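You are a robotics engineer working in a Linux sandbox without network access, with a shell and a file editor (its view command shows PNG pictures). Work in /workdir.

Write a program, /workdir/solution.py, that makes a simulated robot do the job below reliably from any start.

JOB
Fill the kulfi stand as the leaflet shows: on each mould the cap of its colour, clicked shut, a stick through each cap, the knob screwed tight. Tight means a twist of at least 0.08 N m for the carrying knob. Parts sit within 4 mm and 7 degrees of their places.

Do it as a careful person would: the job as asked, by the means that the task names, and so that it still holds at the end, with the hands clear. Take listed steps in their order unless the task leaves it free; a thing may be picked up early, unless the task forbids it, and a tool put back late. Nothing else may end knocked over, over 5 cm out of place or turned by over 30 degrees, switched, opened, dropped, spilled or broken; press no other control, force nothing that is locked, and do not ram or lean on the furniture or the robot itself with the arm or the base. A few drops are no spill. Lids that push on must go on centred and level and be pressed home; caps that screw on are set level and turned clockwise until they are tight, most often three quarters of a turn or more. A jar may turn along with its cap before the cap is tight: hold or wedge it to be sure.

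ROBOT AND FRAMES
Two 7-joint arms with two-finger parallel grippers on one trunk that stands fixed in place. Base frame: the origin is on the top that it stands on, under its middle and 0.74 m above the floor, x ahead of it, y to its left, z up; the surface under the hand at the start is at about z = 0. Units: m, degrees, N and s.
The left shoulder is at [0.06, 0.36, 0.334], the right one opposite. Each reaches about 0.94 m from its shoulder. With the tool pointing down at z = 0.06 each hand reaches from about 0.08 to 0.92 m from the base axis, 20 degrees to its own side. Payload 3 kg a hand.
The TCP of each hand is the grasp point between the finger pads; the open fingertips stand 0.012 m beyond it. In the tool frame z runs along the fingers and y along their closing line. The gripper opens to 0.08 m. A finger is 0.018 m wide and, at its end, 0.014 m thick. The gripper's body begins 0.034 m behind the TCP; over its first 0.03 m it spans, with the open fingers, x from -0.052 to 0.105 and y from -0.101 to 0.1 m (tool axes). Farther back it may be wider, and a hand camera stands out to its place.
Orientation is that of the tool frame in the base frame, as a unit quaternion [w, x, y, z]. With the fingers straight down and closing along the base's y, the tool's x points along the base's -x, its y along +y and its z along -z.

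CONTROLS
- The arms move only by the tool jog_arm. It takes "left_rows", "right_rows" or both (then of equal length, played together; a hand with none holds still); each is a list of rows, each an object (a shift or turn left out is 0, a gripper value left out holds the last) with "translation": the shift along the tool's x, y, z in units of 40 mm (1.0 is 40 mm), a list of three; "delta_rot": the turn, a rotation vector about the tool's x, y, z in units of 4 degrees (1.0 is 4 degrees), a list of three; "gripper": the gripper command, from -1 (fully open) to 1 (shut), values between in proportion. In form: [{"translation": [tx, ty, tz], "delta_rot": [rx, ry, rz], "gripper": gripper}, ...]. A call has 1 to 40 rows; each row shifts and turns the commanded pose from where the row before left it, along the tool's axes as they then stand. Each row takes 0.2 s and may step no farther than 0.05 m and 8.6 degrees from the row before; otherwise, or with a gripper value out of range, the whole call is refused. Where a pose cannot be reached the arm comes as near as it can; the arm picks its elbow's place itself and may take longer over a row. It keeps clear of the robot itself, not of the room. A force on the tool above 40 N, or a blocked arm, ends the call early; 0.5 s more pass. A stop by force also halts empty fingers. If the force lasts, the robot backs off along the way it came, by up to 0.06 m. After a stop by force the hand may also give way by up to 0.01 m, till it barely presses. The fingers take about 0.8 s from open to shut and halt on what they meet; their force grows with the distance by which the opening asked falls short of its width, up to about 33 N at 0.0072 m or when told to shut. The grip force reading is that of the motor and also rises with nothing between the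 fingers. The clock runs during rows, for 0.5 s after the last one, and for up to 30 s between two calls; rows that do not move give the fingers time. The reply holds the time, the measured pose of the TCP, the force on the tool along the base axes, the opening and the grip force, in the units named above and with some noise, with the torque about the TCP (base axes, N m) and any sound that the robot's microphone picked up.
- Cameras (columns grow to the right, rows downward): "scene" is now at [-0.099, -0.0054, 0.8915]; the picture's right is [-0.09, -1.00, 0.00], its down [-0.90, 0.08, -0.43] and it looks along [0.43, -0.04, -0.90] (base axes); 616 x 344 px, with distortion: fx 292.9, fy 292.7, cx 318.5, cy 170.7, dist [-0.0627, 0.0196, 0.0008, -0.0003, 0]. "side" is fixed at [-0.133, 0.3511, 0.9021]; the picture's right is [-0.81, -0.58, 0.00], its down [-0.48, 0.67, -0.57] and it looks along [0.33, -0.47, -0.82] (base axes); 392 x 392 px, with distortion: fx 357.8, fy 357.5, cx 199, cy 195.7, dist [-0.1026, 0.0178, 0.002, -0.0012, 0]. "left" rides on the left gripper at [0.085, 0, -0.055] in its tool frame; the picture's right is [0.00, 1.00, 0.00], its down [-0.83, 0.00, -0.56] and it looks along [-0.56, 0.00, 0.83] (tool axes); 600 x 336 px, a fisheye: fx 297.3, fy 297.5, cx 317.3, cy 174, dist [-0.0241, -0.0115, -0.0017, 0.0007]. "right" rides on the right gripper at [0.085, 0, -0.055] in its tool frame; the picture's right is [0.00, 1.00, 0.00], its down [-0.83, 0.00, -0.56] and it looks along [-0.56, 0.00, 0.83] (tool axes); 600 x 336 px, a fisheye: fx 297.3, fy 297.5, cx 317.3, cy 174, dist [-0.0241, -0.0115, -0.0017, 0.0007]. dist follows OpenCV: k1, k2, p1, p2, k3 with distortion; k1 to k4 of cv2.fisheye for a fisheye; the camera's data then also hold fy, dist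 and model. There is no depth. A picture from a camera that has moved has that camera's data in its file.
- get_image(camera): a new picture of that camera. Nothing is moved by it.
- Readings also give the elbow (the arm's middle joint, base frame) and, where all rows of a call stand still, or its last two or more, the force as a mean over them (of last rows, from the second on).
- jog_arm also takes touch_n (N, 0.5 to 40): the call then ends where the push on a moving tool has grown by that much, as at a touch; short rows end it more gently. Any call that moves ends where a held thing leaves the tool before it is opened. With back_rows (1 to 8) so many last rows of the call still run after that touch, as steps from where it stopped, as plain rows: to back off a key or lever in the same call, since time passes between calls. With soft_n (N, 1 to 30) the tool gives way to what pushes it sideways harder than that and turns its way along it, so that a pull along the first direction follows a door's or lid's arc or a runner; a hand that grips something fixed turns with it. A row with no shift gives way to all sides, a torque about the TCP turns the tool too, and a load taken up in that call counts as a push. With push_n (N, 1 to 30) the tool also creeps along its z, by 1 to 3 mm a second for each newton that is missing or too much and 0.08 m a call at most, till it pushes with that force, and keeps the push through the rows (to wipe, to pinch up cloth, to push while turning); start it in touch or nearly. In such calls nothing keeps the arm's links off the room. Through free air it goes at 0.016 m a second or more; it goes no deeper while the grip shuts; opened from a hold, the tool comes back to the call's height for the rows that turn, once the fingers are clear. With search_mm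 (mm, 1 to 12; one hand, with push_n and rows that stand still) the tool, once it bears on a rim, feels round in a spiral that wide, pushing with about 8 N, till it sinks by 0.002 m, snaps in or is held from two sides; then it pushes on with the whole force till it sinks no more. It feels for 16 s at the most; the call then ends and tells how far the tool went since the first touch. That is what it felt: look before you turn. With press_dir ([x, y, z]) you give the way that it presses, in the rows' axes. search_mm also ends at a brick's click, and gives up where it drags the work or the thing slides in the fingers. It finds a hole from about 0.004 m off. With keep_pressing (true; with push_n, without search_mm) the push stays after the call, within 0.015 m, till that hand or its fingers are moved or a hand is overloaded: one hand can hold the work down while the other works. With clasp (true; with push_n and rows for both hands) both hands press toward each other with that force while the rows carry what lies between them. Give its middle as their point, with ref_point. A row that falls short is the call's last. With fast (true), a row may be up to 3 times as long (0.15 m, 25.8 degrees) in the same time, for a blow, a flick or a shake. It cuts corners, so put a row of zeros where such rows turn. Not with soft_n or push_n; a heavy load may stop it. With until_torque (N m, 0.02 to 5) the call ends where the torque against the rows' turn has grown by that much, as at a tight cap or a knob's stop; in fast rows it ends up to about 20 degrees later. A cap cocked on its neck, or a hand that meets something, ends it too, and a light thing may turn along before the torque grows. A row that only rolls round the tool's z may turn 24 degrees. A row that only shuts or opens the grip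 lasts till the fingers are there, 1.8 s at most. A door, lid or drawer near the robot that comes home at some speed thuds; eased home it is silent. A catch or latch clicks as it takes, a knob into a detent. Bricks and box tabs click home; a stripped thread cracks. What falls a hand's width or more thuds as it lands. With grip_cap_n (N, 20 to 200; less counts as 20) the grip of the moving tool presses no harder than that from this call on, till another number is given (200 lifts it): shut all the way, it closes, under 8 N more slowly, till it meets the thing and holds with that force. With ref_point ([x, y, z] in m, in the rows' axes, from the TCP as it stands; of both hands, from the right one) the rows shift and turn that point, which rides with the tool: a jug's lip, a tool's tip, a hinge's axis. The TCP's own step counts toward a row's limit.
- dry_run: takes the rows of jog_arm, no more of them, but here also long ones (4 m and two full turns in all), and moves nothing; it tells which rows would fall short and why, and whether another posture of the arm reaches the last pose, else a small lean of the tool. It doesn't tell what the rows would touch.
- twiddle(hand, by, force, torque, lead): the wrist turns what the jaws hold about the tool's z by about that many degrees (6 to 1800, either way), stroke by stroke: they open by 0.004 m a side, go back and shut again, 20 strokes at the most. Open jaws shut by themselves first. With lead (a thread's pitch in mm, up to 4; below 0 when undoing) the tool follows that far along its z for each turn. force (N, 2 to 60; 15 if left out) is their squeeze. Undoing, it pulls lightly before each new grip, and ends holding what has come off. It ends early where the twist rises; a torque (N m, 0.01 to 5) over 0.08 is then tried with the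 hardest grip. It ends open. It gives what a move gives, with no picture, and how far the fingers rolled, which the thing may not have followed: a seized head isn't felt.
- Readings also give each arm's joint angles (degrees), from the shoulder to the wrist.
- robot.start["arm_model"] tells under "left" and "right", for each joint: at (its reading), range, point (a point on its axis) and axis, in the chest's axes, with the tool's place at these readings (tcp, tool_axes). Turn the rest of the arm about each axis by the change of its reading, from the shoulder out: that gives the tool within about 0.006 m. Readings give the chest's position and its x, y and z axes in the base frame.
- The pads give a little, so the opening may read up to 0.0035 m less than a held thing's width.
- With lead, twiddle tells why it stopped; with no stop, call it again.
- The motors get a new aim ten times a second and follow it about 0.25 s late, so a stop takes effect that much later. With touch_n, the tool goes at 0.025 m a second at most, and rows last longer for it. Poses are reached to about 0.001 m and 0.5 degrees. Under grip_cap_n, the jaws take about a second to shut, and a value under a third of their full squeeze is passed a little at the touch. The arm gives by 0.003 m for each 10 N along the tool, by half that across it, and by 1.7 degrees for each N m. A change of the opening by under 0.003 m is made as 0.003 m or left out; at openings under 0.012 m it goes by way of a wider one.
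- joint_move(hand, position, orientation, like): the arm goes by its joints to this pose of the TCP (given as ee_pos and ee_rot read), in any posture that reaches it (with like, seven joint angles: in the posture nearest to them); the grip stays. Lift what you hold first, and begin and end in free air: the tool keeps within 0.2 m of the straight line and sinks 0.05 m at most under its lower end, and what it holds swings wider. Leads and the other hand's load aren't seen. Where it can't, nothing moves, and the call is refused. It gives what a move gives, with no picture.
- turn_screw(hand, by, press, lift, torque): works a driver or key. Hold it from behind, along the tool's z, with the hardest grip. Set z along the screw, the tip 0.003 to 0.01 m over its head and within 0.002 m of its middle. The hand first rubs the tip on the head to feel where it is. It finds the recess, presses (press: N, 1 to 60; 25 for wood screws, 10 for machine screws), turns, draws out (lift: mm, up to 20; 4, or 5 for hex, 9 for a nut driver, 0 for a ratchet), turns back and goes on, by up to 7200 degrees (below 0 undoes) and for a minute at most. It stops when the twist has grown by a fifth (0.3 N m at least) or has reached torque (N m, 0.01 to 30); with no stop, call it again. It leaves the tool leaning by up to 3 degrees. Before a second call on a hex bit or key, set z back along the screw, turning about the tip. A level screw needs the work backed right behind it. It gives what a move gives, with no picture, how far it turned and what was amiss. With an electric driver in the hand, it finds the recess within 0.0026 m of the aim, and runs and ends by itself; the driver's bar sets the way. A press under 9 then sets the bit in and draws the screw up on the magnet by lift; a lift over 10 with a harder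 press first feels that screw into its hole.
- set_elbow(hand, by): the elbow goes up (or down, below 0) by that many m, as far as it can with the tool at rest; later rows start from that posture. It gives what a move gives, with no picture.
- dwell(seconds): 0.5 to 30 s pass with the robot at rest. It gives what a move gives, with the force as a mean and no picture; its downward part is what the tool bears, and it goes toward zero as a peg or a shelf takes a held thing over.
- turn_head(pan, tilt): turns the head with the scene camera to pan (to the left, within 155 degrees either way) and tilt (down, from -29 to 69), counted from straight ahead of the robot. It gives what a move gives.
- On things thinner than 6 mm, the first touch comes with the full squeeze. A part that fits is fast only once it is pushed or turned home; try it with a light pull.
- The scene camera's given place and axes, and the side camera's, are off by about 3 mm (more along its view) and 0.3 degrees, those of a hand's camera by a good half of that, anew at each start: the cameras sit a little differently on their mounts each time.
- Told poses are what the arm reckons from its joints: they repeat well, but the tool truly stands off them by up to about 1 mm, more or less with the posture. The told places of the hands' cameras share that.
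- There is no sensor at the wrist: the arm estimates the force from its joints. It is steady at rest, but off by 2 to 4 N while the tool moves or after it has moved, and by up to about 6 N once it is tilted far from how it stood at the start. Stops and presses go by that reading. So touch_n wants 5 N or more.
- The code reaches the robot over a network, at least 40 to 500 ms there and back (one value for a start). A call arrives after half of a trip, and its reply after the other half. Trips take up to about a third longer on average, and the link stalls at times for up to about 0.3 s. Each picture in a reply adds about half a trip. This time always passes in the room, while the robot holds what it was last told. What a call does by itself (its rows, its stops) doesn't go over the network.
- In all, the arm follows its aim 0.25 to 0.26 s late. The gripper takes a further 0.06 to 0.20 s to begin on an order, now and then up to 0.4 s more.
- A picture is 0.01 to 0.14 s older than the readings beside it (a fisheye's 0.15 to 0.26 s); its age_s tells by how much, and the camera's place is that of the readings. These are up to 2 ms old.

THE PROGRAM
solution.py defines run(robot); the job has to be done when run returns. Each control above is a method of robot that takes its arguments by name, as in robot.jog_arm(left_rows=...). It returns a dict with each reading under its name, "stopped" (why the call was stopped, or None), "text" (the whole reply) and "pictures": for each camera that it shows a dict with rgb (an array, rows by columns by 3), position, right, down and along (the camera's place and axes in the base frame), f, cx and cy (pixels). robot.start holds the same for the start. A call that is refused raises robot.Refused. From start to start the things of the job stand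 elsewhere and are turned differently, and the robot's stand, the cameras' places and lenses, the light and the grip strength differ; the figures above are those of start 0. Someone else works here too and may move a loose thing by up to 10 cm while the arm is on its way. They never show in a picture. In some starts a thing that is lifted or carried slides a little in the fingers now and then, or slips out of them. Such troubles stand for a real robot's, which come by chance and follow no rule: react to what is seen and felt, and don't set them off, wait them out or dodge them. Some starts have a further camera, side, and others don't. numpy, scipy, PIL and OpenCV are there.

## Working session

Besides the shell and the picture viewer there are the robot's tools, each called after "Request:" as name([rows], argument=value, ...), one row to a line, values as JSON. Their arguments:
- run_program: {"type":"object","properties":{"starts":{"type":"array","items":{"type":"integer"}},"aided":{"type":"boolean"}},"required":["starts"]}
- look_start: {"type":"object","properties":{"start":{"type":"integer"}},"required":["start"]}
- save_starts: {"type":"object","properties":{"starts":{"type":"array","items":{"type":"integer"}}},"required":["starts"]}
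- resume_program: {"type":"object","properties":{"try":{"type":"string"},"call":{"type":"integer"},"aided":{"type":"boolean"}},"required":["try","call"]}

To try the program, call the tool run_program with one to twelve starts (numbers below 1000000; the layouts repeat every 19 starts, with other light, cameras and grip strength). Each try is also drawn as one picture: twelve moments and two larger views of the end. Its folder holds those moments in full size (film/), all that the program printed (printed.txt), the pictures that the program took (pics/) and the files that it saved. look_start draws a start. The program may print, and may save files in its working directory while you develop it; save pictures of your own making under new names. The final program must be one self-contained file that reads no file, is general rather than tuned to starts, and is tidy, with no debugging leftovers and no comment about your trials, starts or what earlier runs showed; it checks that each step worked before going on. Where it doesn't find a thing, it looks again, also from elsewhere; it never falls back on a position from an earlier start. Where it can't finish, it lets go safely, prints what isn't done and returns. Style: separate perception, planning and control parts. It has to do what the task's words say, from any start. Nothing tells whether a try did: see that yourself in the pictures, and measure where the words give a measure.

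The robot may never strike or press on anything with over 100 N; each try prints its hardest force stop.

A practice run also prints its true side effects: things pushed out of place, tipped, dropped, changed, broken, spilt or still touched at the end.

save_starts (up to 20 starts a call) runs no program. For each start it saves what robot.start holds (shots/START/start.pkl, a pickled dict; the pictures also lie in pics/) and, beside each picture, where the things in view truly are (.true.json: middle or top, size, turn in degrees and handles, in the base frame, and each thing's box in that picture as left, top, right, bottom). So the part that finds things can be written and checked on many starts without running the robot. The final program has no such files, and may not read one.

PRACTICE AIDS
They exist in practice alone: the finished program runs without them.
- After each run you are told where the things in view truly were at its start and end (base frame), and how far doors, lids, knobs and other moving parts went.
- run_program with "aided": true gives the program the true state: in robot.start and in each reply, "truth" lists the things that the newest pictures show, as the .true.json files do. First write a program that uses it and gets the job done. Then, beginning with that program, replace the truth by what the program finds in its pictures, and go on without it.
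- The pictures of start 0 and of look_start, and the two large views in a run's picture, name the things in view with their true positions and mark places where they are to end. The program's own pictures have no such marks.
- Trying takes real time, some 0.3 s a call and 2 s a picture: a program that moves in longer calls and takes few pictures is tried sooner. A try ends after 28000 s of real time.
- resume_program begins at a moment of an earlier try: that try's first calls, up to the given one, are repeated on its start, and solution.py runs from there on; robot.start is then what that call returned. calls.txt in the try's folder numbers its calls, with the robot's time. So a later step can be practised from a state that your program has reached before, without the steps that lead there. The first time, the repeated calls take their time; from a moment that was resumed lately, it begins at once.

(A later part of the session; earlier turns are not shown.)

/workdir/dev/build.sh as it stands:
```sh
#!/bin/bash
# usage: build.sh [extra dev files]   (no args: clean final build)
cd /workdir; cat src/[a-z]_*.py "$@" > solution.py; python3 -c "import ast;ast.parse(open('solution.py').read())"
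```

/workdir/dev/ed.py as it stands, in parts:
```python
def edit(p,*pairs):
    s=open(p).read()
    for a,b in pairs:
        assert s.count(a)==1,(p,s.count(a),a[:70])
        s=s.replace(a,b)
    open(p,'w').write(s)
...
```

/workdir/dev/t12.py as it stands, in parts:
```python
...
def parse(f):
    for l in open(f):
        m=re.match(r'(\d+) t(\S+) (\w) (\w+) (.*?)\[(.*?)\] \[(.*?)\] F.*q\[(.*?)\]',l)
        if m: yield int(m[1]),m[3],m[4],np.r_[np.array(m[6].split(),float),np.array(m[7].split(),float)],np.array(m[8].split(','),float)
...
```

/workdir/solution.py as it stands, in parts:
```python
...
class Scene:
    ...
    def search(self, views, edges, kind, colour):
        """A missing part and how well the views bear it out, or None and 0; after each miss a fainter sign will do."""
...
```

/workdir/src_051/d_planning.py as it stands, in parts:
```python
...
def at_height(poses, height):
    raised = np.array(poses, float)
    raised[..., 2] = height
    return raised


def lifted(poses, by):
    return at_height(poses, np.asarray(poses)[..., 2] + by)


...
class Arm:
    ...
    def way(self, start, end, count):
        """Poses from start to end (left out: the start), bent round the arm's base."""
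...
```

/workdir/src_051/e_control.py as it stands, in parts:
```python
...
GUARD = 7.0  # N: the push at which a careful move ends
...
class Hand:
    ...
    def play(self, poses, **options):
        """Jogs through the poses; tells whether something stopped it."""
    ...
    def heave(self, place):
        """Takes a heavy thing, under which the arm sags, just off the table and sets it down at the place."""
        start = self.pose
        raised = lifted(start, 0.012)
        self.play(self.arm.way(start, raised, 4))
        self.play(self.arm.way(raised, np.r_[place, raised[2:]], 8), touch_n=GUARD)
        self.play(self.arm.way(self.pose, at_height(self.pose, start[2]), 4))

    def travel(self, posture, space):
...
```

```bash
cd /workdir && python3 - <<'E'
import sys; sys.path.insert(0,'dev')
from ed import edit
edit('src/e_control.py',("""        raised = lifted(start, 0.012)
        self.play(self.arm.way(start, raised, 4))
        self.play(self.arm.way(raised, np.r_[place, raised[2:]], 8), touch_n=GUARD)
        self.play(self.arm.way(self.pose, at_height(self.pose, start[2]), 4))
""","""        raised = lifted(start, 0.011)
        self.play(self.arm.way(start, raised, 4))
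        self.play(self.arm.way(raised, np.r_[place, raised[2:]], 8), touch_n=GUARD)
        self.play(self.arm.way(self.pose, at_height(self.pose, start[2]), 8), touch_n=GUARD)
"""))
E
cat src/d_planning.py | sed -n 1,330p
```

```text
# ======================================================================================
# Planning: tool poses, the arms' kinematics, clearances, and the choice of a way
# ======================================================================================
# A pose is [x, y, z, yaw, pitch]: at yaw 0 and pitch 0 the fingers point down and the hand's camera is on
# the robot's side; pitch tips the fingers towards the camera's side.

TRAVEL_HEIGHT = 0.31  # of the TCP, where a hand begins and ends a move by the joints
HOVER_HEIGHT = 0.22   # of the TCP, where an empty hand is clear of all things
CARRY_HEIGHT = 0.185  # of a carried part's foot
WELL_OVER = 0.085     # how far over its grasp a hand hovers at the least
CLOSE_OVER = 0.04     # how far over its grasp a hand halts for a close look
PITCHES = (0.0, -14.0, 14.0, -20.0, -26.0, 26.0, -32.0, -38.0, 38.0)  # at which a hand may take a part
OFFER_PITCHES = (0.0, -14.0, 14.0, -24.0, -32.0)                      # the same, for a part that it is to offer
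STEEPEST = 51.0       # of the pitch at which a hand is planned to set a part down
POST_HOLD = 0.13      # of the TCP, where a hand holds the stand by its post
MEETING = np.array([0.36, 0.0, 0.33])  # where one hand offers a part to the other
LIMIT_MARGIN = 4.0    # what a plan keeps from the joints' limits, as the true way differs a little
STRETCHED_ELBOW = 33.0
WIDEST_SWING = 120.0
FARTHEST_BACK = -64.0  # of the shoulder, on a way from one posture to another
BERTH = 0.018
PARKED = np.array([0.0, -25.0, -70.0, 118.0, 0.0, 85.0, -45.0])
NEAREST_LEAFLET = np.array([0.49, 0.0])  # the room is taken to be this tight until the leaflet has been seen
BASE_PLATE = np.array([0.123, 0.14, 0.08])  # how far the hand's corners keep from either arm's foot
HEAD_POLE = (np.array([0.04, 0.0, 0.0]), np.array([-0.1, 0.0, 0.9]), 0.07)


def turns_about(axis, angles):
    cross = np.cross(np.eye(3), axis)
    angles = np.radians(angles)[..., None, None]
    return np.eye(3) + np.sin(angles) * cross + (1 - np.cos(angles)) * (cross @ cross)


def tool_axes(poses):
    return turns_about(UP, poses[..., 3]) @ np.diag([-1.0, 1.0, -1.0]) @ turns_about([0, 1.0, 0], poses[..., 4])


def pose_of(position, axes):
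    return np.r_[position, np.degrees([np.arctan2(-axes[0, 1], axes[1, 1]), np.arctan2(axes[2, 0], -axes[2, 2])])]


def wrap(angle):
    return (angle + 180.0) % 360.0 - 180.0


def at_height(poses, height):
    raised = np.array(poses, float)
    raised[..., 2] = height
    return raised


def lifted(poses, by):
    return at_height(poses, np.asarray(poses)[..., 2] + by)


def backed_off(poses, by=0.07):
    return poses - np.concatenate([by * tool_axes(poses)[..., 2], 0 * poses[..., 3:]], -1)


def way_up(poses, sidestep, height):
    """The corners of the way from a grasp up to the height: straight, or with a step aside close over the grasp."""
    height = np.maximum(height, poses[..., 2] + WELL_OVER)
    if not sidestep.any():
        return [at_height(poses, height)]
    aside = lifted(poses, CLOSE_OVER) + np.r_[sidestep, 0, 0, 0]
    return [lifted(poses, CLOSE_OVER), aside, at_height(aside, height)]


def distance_to_segment(points, start, end):
    span = end - start
    share = np.clip(((points - start) * span).sum(-1) / (span ** 2).sum(-1), 0, 1)
    return np.linalg.norm(points - start - share[..., None] * span, axis=-1)


def hand_underside(opening):
    """Points on the faces of fingers, gripper body, camera and wrist that can be its lowest, in the tool's axes."""
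    def patch(x0, x1, y0, y1, z0, z1):
        x, y = np.meshgrid(np.linspace(x0, x1, 2 + int((x1 - x0) / 0.009)),
                           np.linspace(y0, y1, 2 + int((y1 - y0) / 0.009)))
        return np.stack([x, y, z0 + (z1 - z0) * (y - y0) / (y1 - y0)], -1).reshape(-1, 3)

    pad = opening / 2
    finger = np.vstack([patch(-0.009, 0.009, pad, pad + 0.014, 0.012, 0.012),
                        patch(-0.01, 0.01, pad + 0.014, pad + 0.034, -0.002, -0.022)])
    wrist = [np.r_[0.046 * heading(angle), z] for angle in range(135, 226, 15) for z in (-0.09, -0.11, -0.13, -0.15)]
    camera = [patch(x, 0.105, -0.035, 0.035, z, z) for x, z in ((0.04, -0.034), (0.105, -0.048), (0.105, -0.062))]
    return np.vstack([finger, finger * [1, -1, 1], *wrist, *camera, patch(-0.031, 0.031, -0.101, 0.101, -0.034, -0.034),
                      patch(-0.052, -0.036, -0.03, 0.03, -0.034, -0.034)])


class Space:
    """What stands in the arms' way: the room, and the things of the job as upright columns (x, y, radius, top)."""

    def __init__(self, bodies=(), trays=(), leaflet=None):
        self.trays = trays
        self.columns = [column for body in bodies for column in body.columns()]
        self.origin, self.doubt = (NEAREST_LEAFLET, 0.14) if leaflet is None else (leaflet, 0.04)

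    def room_gap(self, points):
        """How far points are from the table, the leaning leaflet, and the wall with its rack and its door frame."""
        x, y, z = np.moveaxis(points - [*self.origin, 0.0], -1, 0)
        leaflet = np.maximum((0.55 * z - x) * 0.87, z - 0.27)
        rack = np.maximum.reduce([-0.15 - x, 0.615 - self.doubt - y, 0.28 - z])
        door_frame = np.maximum(0.05 - x, 0.69 - self.doubt + y)
        return np.minimum.reduce([z, leaflet, 0.17 - x, rack, door_frame])

    def column_gap(self, points):
        gap = np.full(points.shape[:-1], 1.0)
        lowest = points[..., 2].min(initial=1.0)
        for x, y, radius, top in self.columns:
            if top > lowest - 0.12:
                beside = np.hypot(points[..., 0] - x, points[..., 1] - y) - radius
                gap = np.minimum(gap, np.maximum(beside, points[..., 2] - top))
        return gap

    def hand_gap(self, poses, opening):
        """How much room the hand has at each pose, and on its way straight down to it."""
        underside = hand_underside(opening)
        points = poses[:, None, :3] + underside @ tool_axes(poses).transpose(0, 2, 1)
        floor = points[..., 2] - floor_at(points, self.trays) + np.where(underside[:, 2] > -0.03, 0.014, 0.004)
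        rims = [np.maximum(np.abs(tray.beyond_rim(points)) - 0.004, points[..., 2] - TRAY_RIM) for tray in self.trays]
        return np.minimum.reduce([self.column_gap(points), self.room_gap(points + 0.01 * UP), floor, *rims]).min(1)


class Arm:
    """One arm's kinematics, for many postures (joint angles) at once."""

    HAND_CORNERS = np.array([[x, y, z] for z in (-0.04, -0.09) for x, y in
                             ((0.0, -0.085), (0.0, 0.085), (-0.035, 0.0), (0.088, 0.0))] + [[0.0, 0.0, 0.0]])
    NATURAL = np.array([[-100, 100], [-45, 50], [-100, 100], [70, 165], [-150, 150], [-10, 110], [-45, -45]])

    def __init__(self, model, chest):
        self.reference = np.array(model["at"], float)
        self.limits = np.array(model["range"], float)
        self.limits[[0, 2]] = self.limits[[0, 2]].clip(-WIDEST_SWING, WIDEST_SWING)
        self.limits[3, 0] = STRETCHED_ELBOW
        self.pivots = np.array(model["point"]) + chest
        self.axes = unit(np.array(model["axis"], float))
        self.tcp = np.array(model["tcp"]) + chest
        self.tool = np.array(model["tool_axes"], float).T
        self.base = self.pivots[0]
        self.margin = LIMIT_MARGIN
        self.corners = self.HAND_CORNERS
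        self.neighbours = [HEAD_POLE]

    def among(self, capsules, load=None):
        """The same arm beside these capsules of the other one, and with a load (a body in the tool's axes)."""
        arm = copy(self)
        arm.neighbours = [HEAD_POLE, *capsules]
        if load:
            arm.corners = np.insert(self.corners, -1, [load.foot, load.at(load.shape.height)], 0)
        return arm

    def without_margin(self):
        arm = copy(self)
        arm.margin = 0.0
        return arm

    def frames(self, postures):
        """The joints' pivots and axes, the TCP and the tool's axes."""
        rot, shift = np.tile(np.eye(3), (len(postures), 1, 1)), np.zeros((len(postures), 3))
        pivots, axes = [], []
        for pivot, axis, angle in zip(self.pivots, self.axes, (postures - self.reference).T):
            pivots.append(rot @ pivot + shift)
            axes.append(rot @ axis)
            rot = rot @ turns_about(axis, angle)
            shift = pivots[-1] - rot @ pivot
        return np.stack(pivots, 1), np.stack(axes, 1), rot @ self.tcp + shift, rot @ self.tool

    def reach(self, postures, poses, steps, any_yaw=False):
        """Moves to the poses by least joint motion, as the robot does; gives the postures and what they miss by."""
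        wanted = tool_axes(poses)
        for step in range(steps + 1):
            pivots, axes, tcp, tool = self.frames(postures)
            turn = np.cross(tool, wanted, axis=1)
            error = np.hstack([poses[:, :3] - tcp, turn[..., 2] if any_yaw else turn.sum(2) / 2])
            if step == steps:
                upside_down = (tool[..., 2] * wanted[..., 2]).sum(1) < 0
                return postures, np.abs(error).max(1) + upside_down
            jacobian = np.concatenate([np.cross(axes, tcp[:, None] - pivots), axes], 2)
            gram = jacobian.transpose(0, 2, 1) @ jacobian + 2e-5 * np.eye(6)
            change = np.degrees(jacobian @ np.linalg.solve(gram, error[..., None]))[..., 0]
            postures = postures + change / np.maximum(np.abs(change).max(1, keepdims=True) / 20, 1)

    def way(self, start, end, count):
        """Poses from start to end (left out: the start), bent round the arm's base."""
        def polar(poses):
            flat = poses[..., :2] - self.base[:2]
            return np.concatenate([np.linalg.norm(flat, axis=-1)[..., None],
                                   np.arctan2(flat[..., 1:], flat[..., :1]), poses[..., 2:]], -1)

        share = np.linspace(0, 1, count + 1)[1:].reshape(-1, *[1] * np.ndim(start))
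        way = polar(start) + share * (polar(end) - polar(start))
        way[..., :2] = self.base[:2] + way[..., :1] * np.stack([np.cos(way[..., 1]), np.sin(way[..., 1])], -1)
        return way

    def at_ease(self, poses):
        """The poses, pushed a little away from either arm's base where near it, and drawn in where far out."""
        eased = np.array(poses, float)
        for base, far in ((self.base[:2], 0.66), (self.base[:2] * [1, -1], np.inf)):
            radius = np.linalg.norm(poses[..., :2] - base, axis=-1, keepdims=True)
            eased[..., :2] += unit(poses[..., :2] - base) * np.clip(np.clip(radius, 0.34, far) - radius, -0.1, 0.07)
        return eased

    def spheres(self, postures):
        """Spheres that fill the hand, and those that fill the forearm; and the upper arm's capsules."""
        pivots, axes, tcp, tool = self.frames(postures)
        shoulder, elbow, wrist = (pivots[:, [i]] for i in (0, 3, 5))
        hand = tcp[:, None] + self.corners @ tool.transpose(0, 2, 1)
        links = np.concatenate([elbow, (elbow + wrist) / 2, (elbow + 3 * wrist) / 4, wrist, wrist + 0.06 * axes[:, [5]],
                                wrist - 0.06 * axes[:, [5]], (tcp - 0.18 * tool[..., 2])[:, None]], 1)
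        across = 0.065 * axes[:, [1]]
        capsules = [(shoulder * [1, 1, 0], shoulder, 0.075), (shoulder - across, shoulder + across, 0.065),
                    (shoulder, elbow, 0.07)]
        return hand, links, capsules

    def capsules(self, posture):
        """The whole arm in one posture as capsules (start, end, radius) with a berth round them; the last is the hand."""
        hand, links, capsules = self.spheres(posture[None])
        capsules += [(links[0, 0], links[0, 3], 0.08), (links[0, 3], hand[0, -1], 0.11)]
        return [(start, end, radius + BERTH) for start, end, radius in capsules]

    def clearance(self, postures, space):
        """How far hand and forearm stay from the rest of the robot and the room, and the forearm from the things."""
        hand, links, own = self.spheres(postures)
        gaps = [np.minimum(space.room_gap(links), space.column_gap(links)) - 0.062, space.room_gap(hand[:, 4:8]) - 0.02,
                (np.abs(np.abs(hand) - np.abs(self.base) * [1, 1, 0]) - BASE_PLATE).max(2)]
        for start, end, radius in own + self.neighbours:
            gaps.append(distance_to_segment(hand, start, end) - radius - 0.022)
        for start, end, radius in own[:2] + self.neighbours:
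            gaps.append(distance_to_segment(links, start, end) - radius - 0.058)
        return np.concatenate(gaps, 1).min(1)

    def strain(self, postures, space):
        """A cost that grows near the joints' limits and where clearance is short; infinite beyond."""
        gap = self.clearance(postures, space)
        slack = np.minimum(postures - self.limits[:, 0], self.limits[:, 1] - postures).min(1) - self.margin
        return np.where((gap > 0) & (slack > 0), np.exp(-gap.clip(0) / 0.015) + np.exp(-slack.clip(0) / 5), np.inf)

    def follow(self, postures, corners, space):
        """Plays ways from corner to corner (each an array of poses); gives the last postures and the worst strains."""
        postures, worst = postures.copy(), np.zeros(len(postures))
        for start, end in zip(corners, corners[1:]):
            span = np.abs(end - start).max(0, initial=0) / [0.04, 0.04, 0.04, 15.0, 15.0]
            for poses in self.way(start, end, int(span.max()) + 2):
                live = np.isfinite(worst)
                postures[live], miss = self.reach(postures[live], poses[live], 3)
                strain = np.maximum(worst[live], self.strain(postures[live], space))
                worst[live] = np.where(miss < 0.002, strain, np.inf)
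        return postures, worst

    def postures_at(self, poses):
        """A spread of postures for each of the poses, which share their position; and which pose each is for."""
        seeds = np.random.default_rng(1).uniform(*self.NATURAL.T, (240, 7))
        seeds[:120, [2, 4]] *= 0.3
        tipped = np.repeat(poses[:1], len(seeds), 0)
        tipped[:, 3:] = poses[np.arange(len(seeds)) % len(poses), 3:]
        seeds, miss = self.reach(seeds, tipped, 25, any_yaw=True)
        seeds = seeds[(miss < 0.05) & (seeds[:, 3] > 25)]
        seeds = seeds[np.argsort(np.abs(seeds[:, [2, 4]]).sum(1))]
        seeds = seeds[np.sort(np.unique(np.round(seeds[:, [0, 2, 4]] / 22), axis=0, return_index=True)[1])][:60]
        index = np.tile(np.arange(len(poses)), len(seeds))
        postures = np.repeat(seeds, len(poses), 0)
        _, axes, _, tool = self.frames(postures)
        wanted = tool_axes(poses[index])[..., 1]
        roll = np.arctan2((np.cross(tool[..., 1], wanted) * axes[:, 6]).sum(1), (tool[..., 1] * wanted).sum(1))
        middle = self.limits[6].mean()
        postures[:, 6] = middle + wrap(postures[:, 6] + np.degrees(roll) - middle)
        postures, miss = self.reach(postures, poses[index], 8)
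        return postures[miss < 0.001], index[miss < 0.001]


def awkwardness(postures):
    """A small cost for an elbow or a wrist that is swung aside."""
    return (postures[:, 2] / 100) ** 2 + (postures[:, 4] / 200) ** 2


@dataclass
class Plan:
    """How one hand gets to a pose: the posture to travel to, and what that and all that follows costs."""
    hand: str
    pose: np.ndarray
    sidestep: np.ndarray
    posture: np.ndarray
    cost: float
    height: float = 0.0   # at which it takes the part
    shallow: float = 0.0  # how much less deep the fingers take it


def plan_carries(arm, postures, starts, ends, costs, space):
    """For each start, the best of the end poses to go over to and sink to.

    Gives those poses, with the yaw unwrapped the way the hand is to turn, and the ways' costs.
    """
    each = 2 * len(ends)
    postures, starts = np.repeat(postures, each, 0), np.repeat(starts, each, 0)
    goals = np.tile(np.repeat(ends, 2, 0), (len(starts) // each, 1))
    turn = wrap(goals[:, 3] - starts[:, 3])
    turn[1::2] -= 360 * np.sign(turn[1::2] + 1e-9)
    goals[:, 3] = starts[:, 3] + turn
    over = at_height(goals, starts[:, 2])
    total = np.tile(np.repeat(costs, 2), len(starts) // each) + np.abs(turn) / 500
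    live = np.abs(turn) < 290
    total[~live] = np.inf
    postures, across = arm.follow(postures[live], [starts[live], over[live]], space)
    postures, down = arm.follow(postures, [over[live], goals[live]], space)
    total[live] += across + down + awkwardness(postures)
    best = total.reshape(-1, each).argmin(1) + np.arange(0, len(total), each)
    return goals[best], total[best]


def plan_approach(hand, arm, poses, costs, sidestep, space, onward):
    """The best plan for coming down to one of the poses; None if there is none.

    onward(postures, poses), if given, tells the cost of what is to follow from there.
    """
    postures, index = arm.postures_at(poses)
    cost = costs[index] + awkwardness(postures) + arm.strain(postures, space)
    keep = np.argsort(cost)[:min(700, np.isfinite(cost).sum())]
    postures, poses, cost = postures[keep], poses[index[keep]], cost[keep]
    corners = [poses, *way_up(poses, sidestep, HOVER_HEIGHT)]
    corners.append(arm.at_ease(at_height(corners[-1], corners[-1][:, 2].clip(TRAVEL_HEIGHT))))
    entries, strain = arm.follow(postures, corners, space)
    cost = cost + strain
    keep = np.argsort(cost)[:min(300, np.isfinite(cost).sum())]
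    if onward and len(keep):
        cost[keep] += onward(postures[keep], poses[keep])
    for i in sorted(keep, key=cost.__getitem__)[:5]:
```

View /workdir/runs/052_start14/film.png

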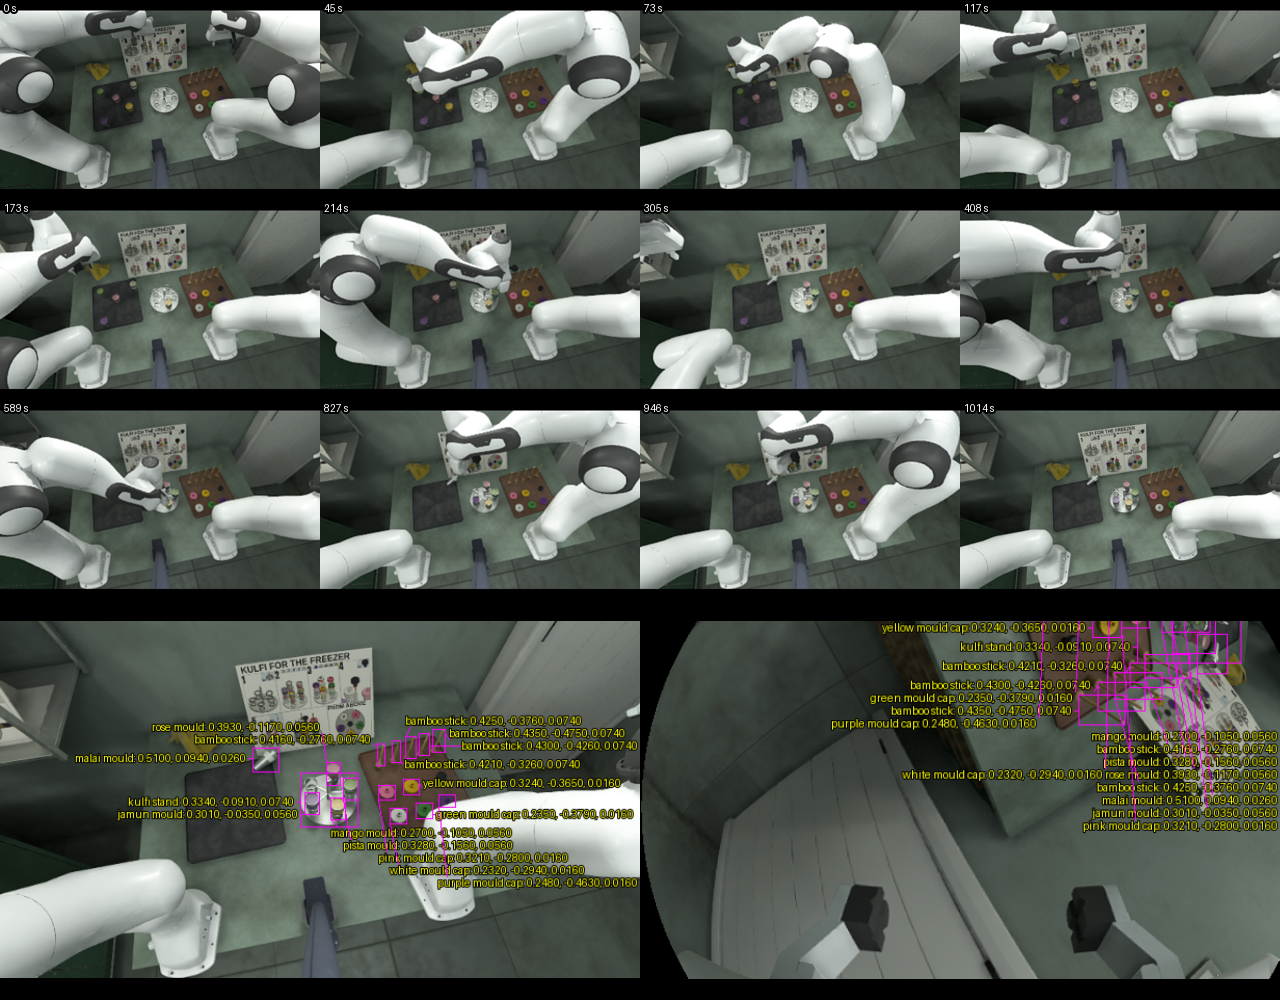

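```bash
cd /workdir && dev/build.sh && wc -l solution.py && awk 'length > 124 {print FILENAME": "FNR}' solution.py; python3 - <<'E'
import ast,re,collections
src=open('solution.py').read(); t=ast.parse(src)
defs=set()
for n in ast.walk(t):
    if isinstance(n,(ast.FunctionDef,ast.ClassDef)): defs.add(n.name)
    if isinstance(n,ast.Name) and isinstance(n.ctx,ast.Store): defs.add(n.id)
    if isinstance(n,ast.Attribute) and isinstance(n.ctx,ast.Store): defs.add(n.attr)
    if isinstance(n,ast.alias): defs.add(n.asname or n.name)
    if isinstance(n,ast.arg): defs.add(n.arg)
used=collections.Counter()
for n in ast.walk(t):
    if isinstance(n,ast.Name) and isinstance(n.ctx,ast.Load): used[n.id]+=1
    if isinstance(n,ast.Attribute) and isinstance(n.ctx,ast.Load): used[n.attr]+=1
print('unused:',sorted(d for d in defs if not used[d]))
# per function: unused locals and args
for f in ast.walk(t):
    if isinstance(f,ast.FunctionDef):
        st={n.id for n in ast.walk(f) if isinstance(n,ast.Name) and isinstance(n.ctx,ast.Store)}|{a.arg for a in f.args.args}
        ld={n.id for n in ast.walk(f) if isinstance(n,ast.Name) and isinstance(n.ctx,ast.Load)}
        u=st-ld-{'_','self'}
        if u: print(f.name,u)
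print([l for l in src.split('\n') if re.search(r'open\(|pickle|truth|debug|TODO|trial|start \d|print\(',l)])
E
cp -r src src_053; cp solution.py dev/final_053.py
```

```text
2248 solution.py
unused: ['_', '__init__', 'on_plane', 'run']
['            trials = np.vstack([step, TRIALS @ np.linalg.cholesky(np.linalg.inv(stiffness)).T * (scale > 0)])', '            miss = ((trials @ jacobian.T)[..., None] - offsets).astype(np.float32) / width', '            step = trials[np.argmax(weight * score - 0.5 * ((state + trials) ** 2).sum(1))]', '        def in_the_open(place):', '            print(f"{colour} {kind.name}: {trouble}; looking again")', '        print(f"Stopped: {trouble}")', '        print(f"Not done: {colour} {kind.name} ({fault})")']
```

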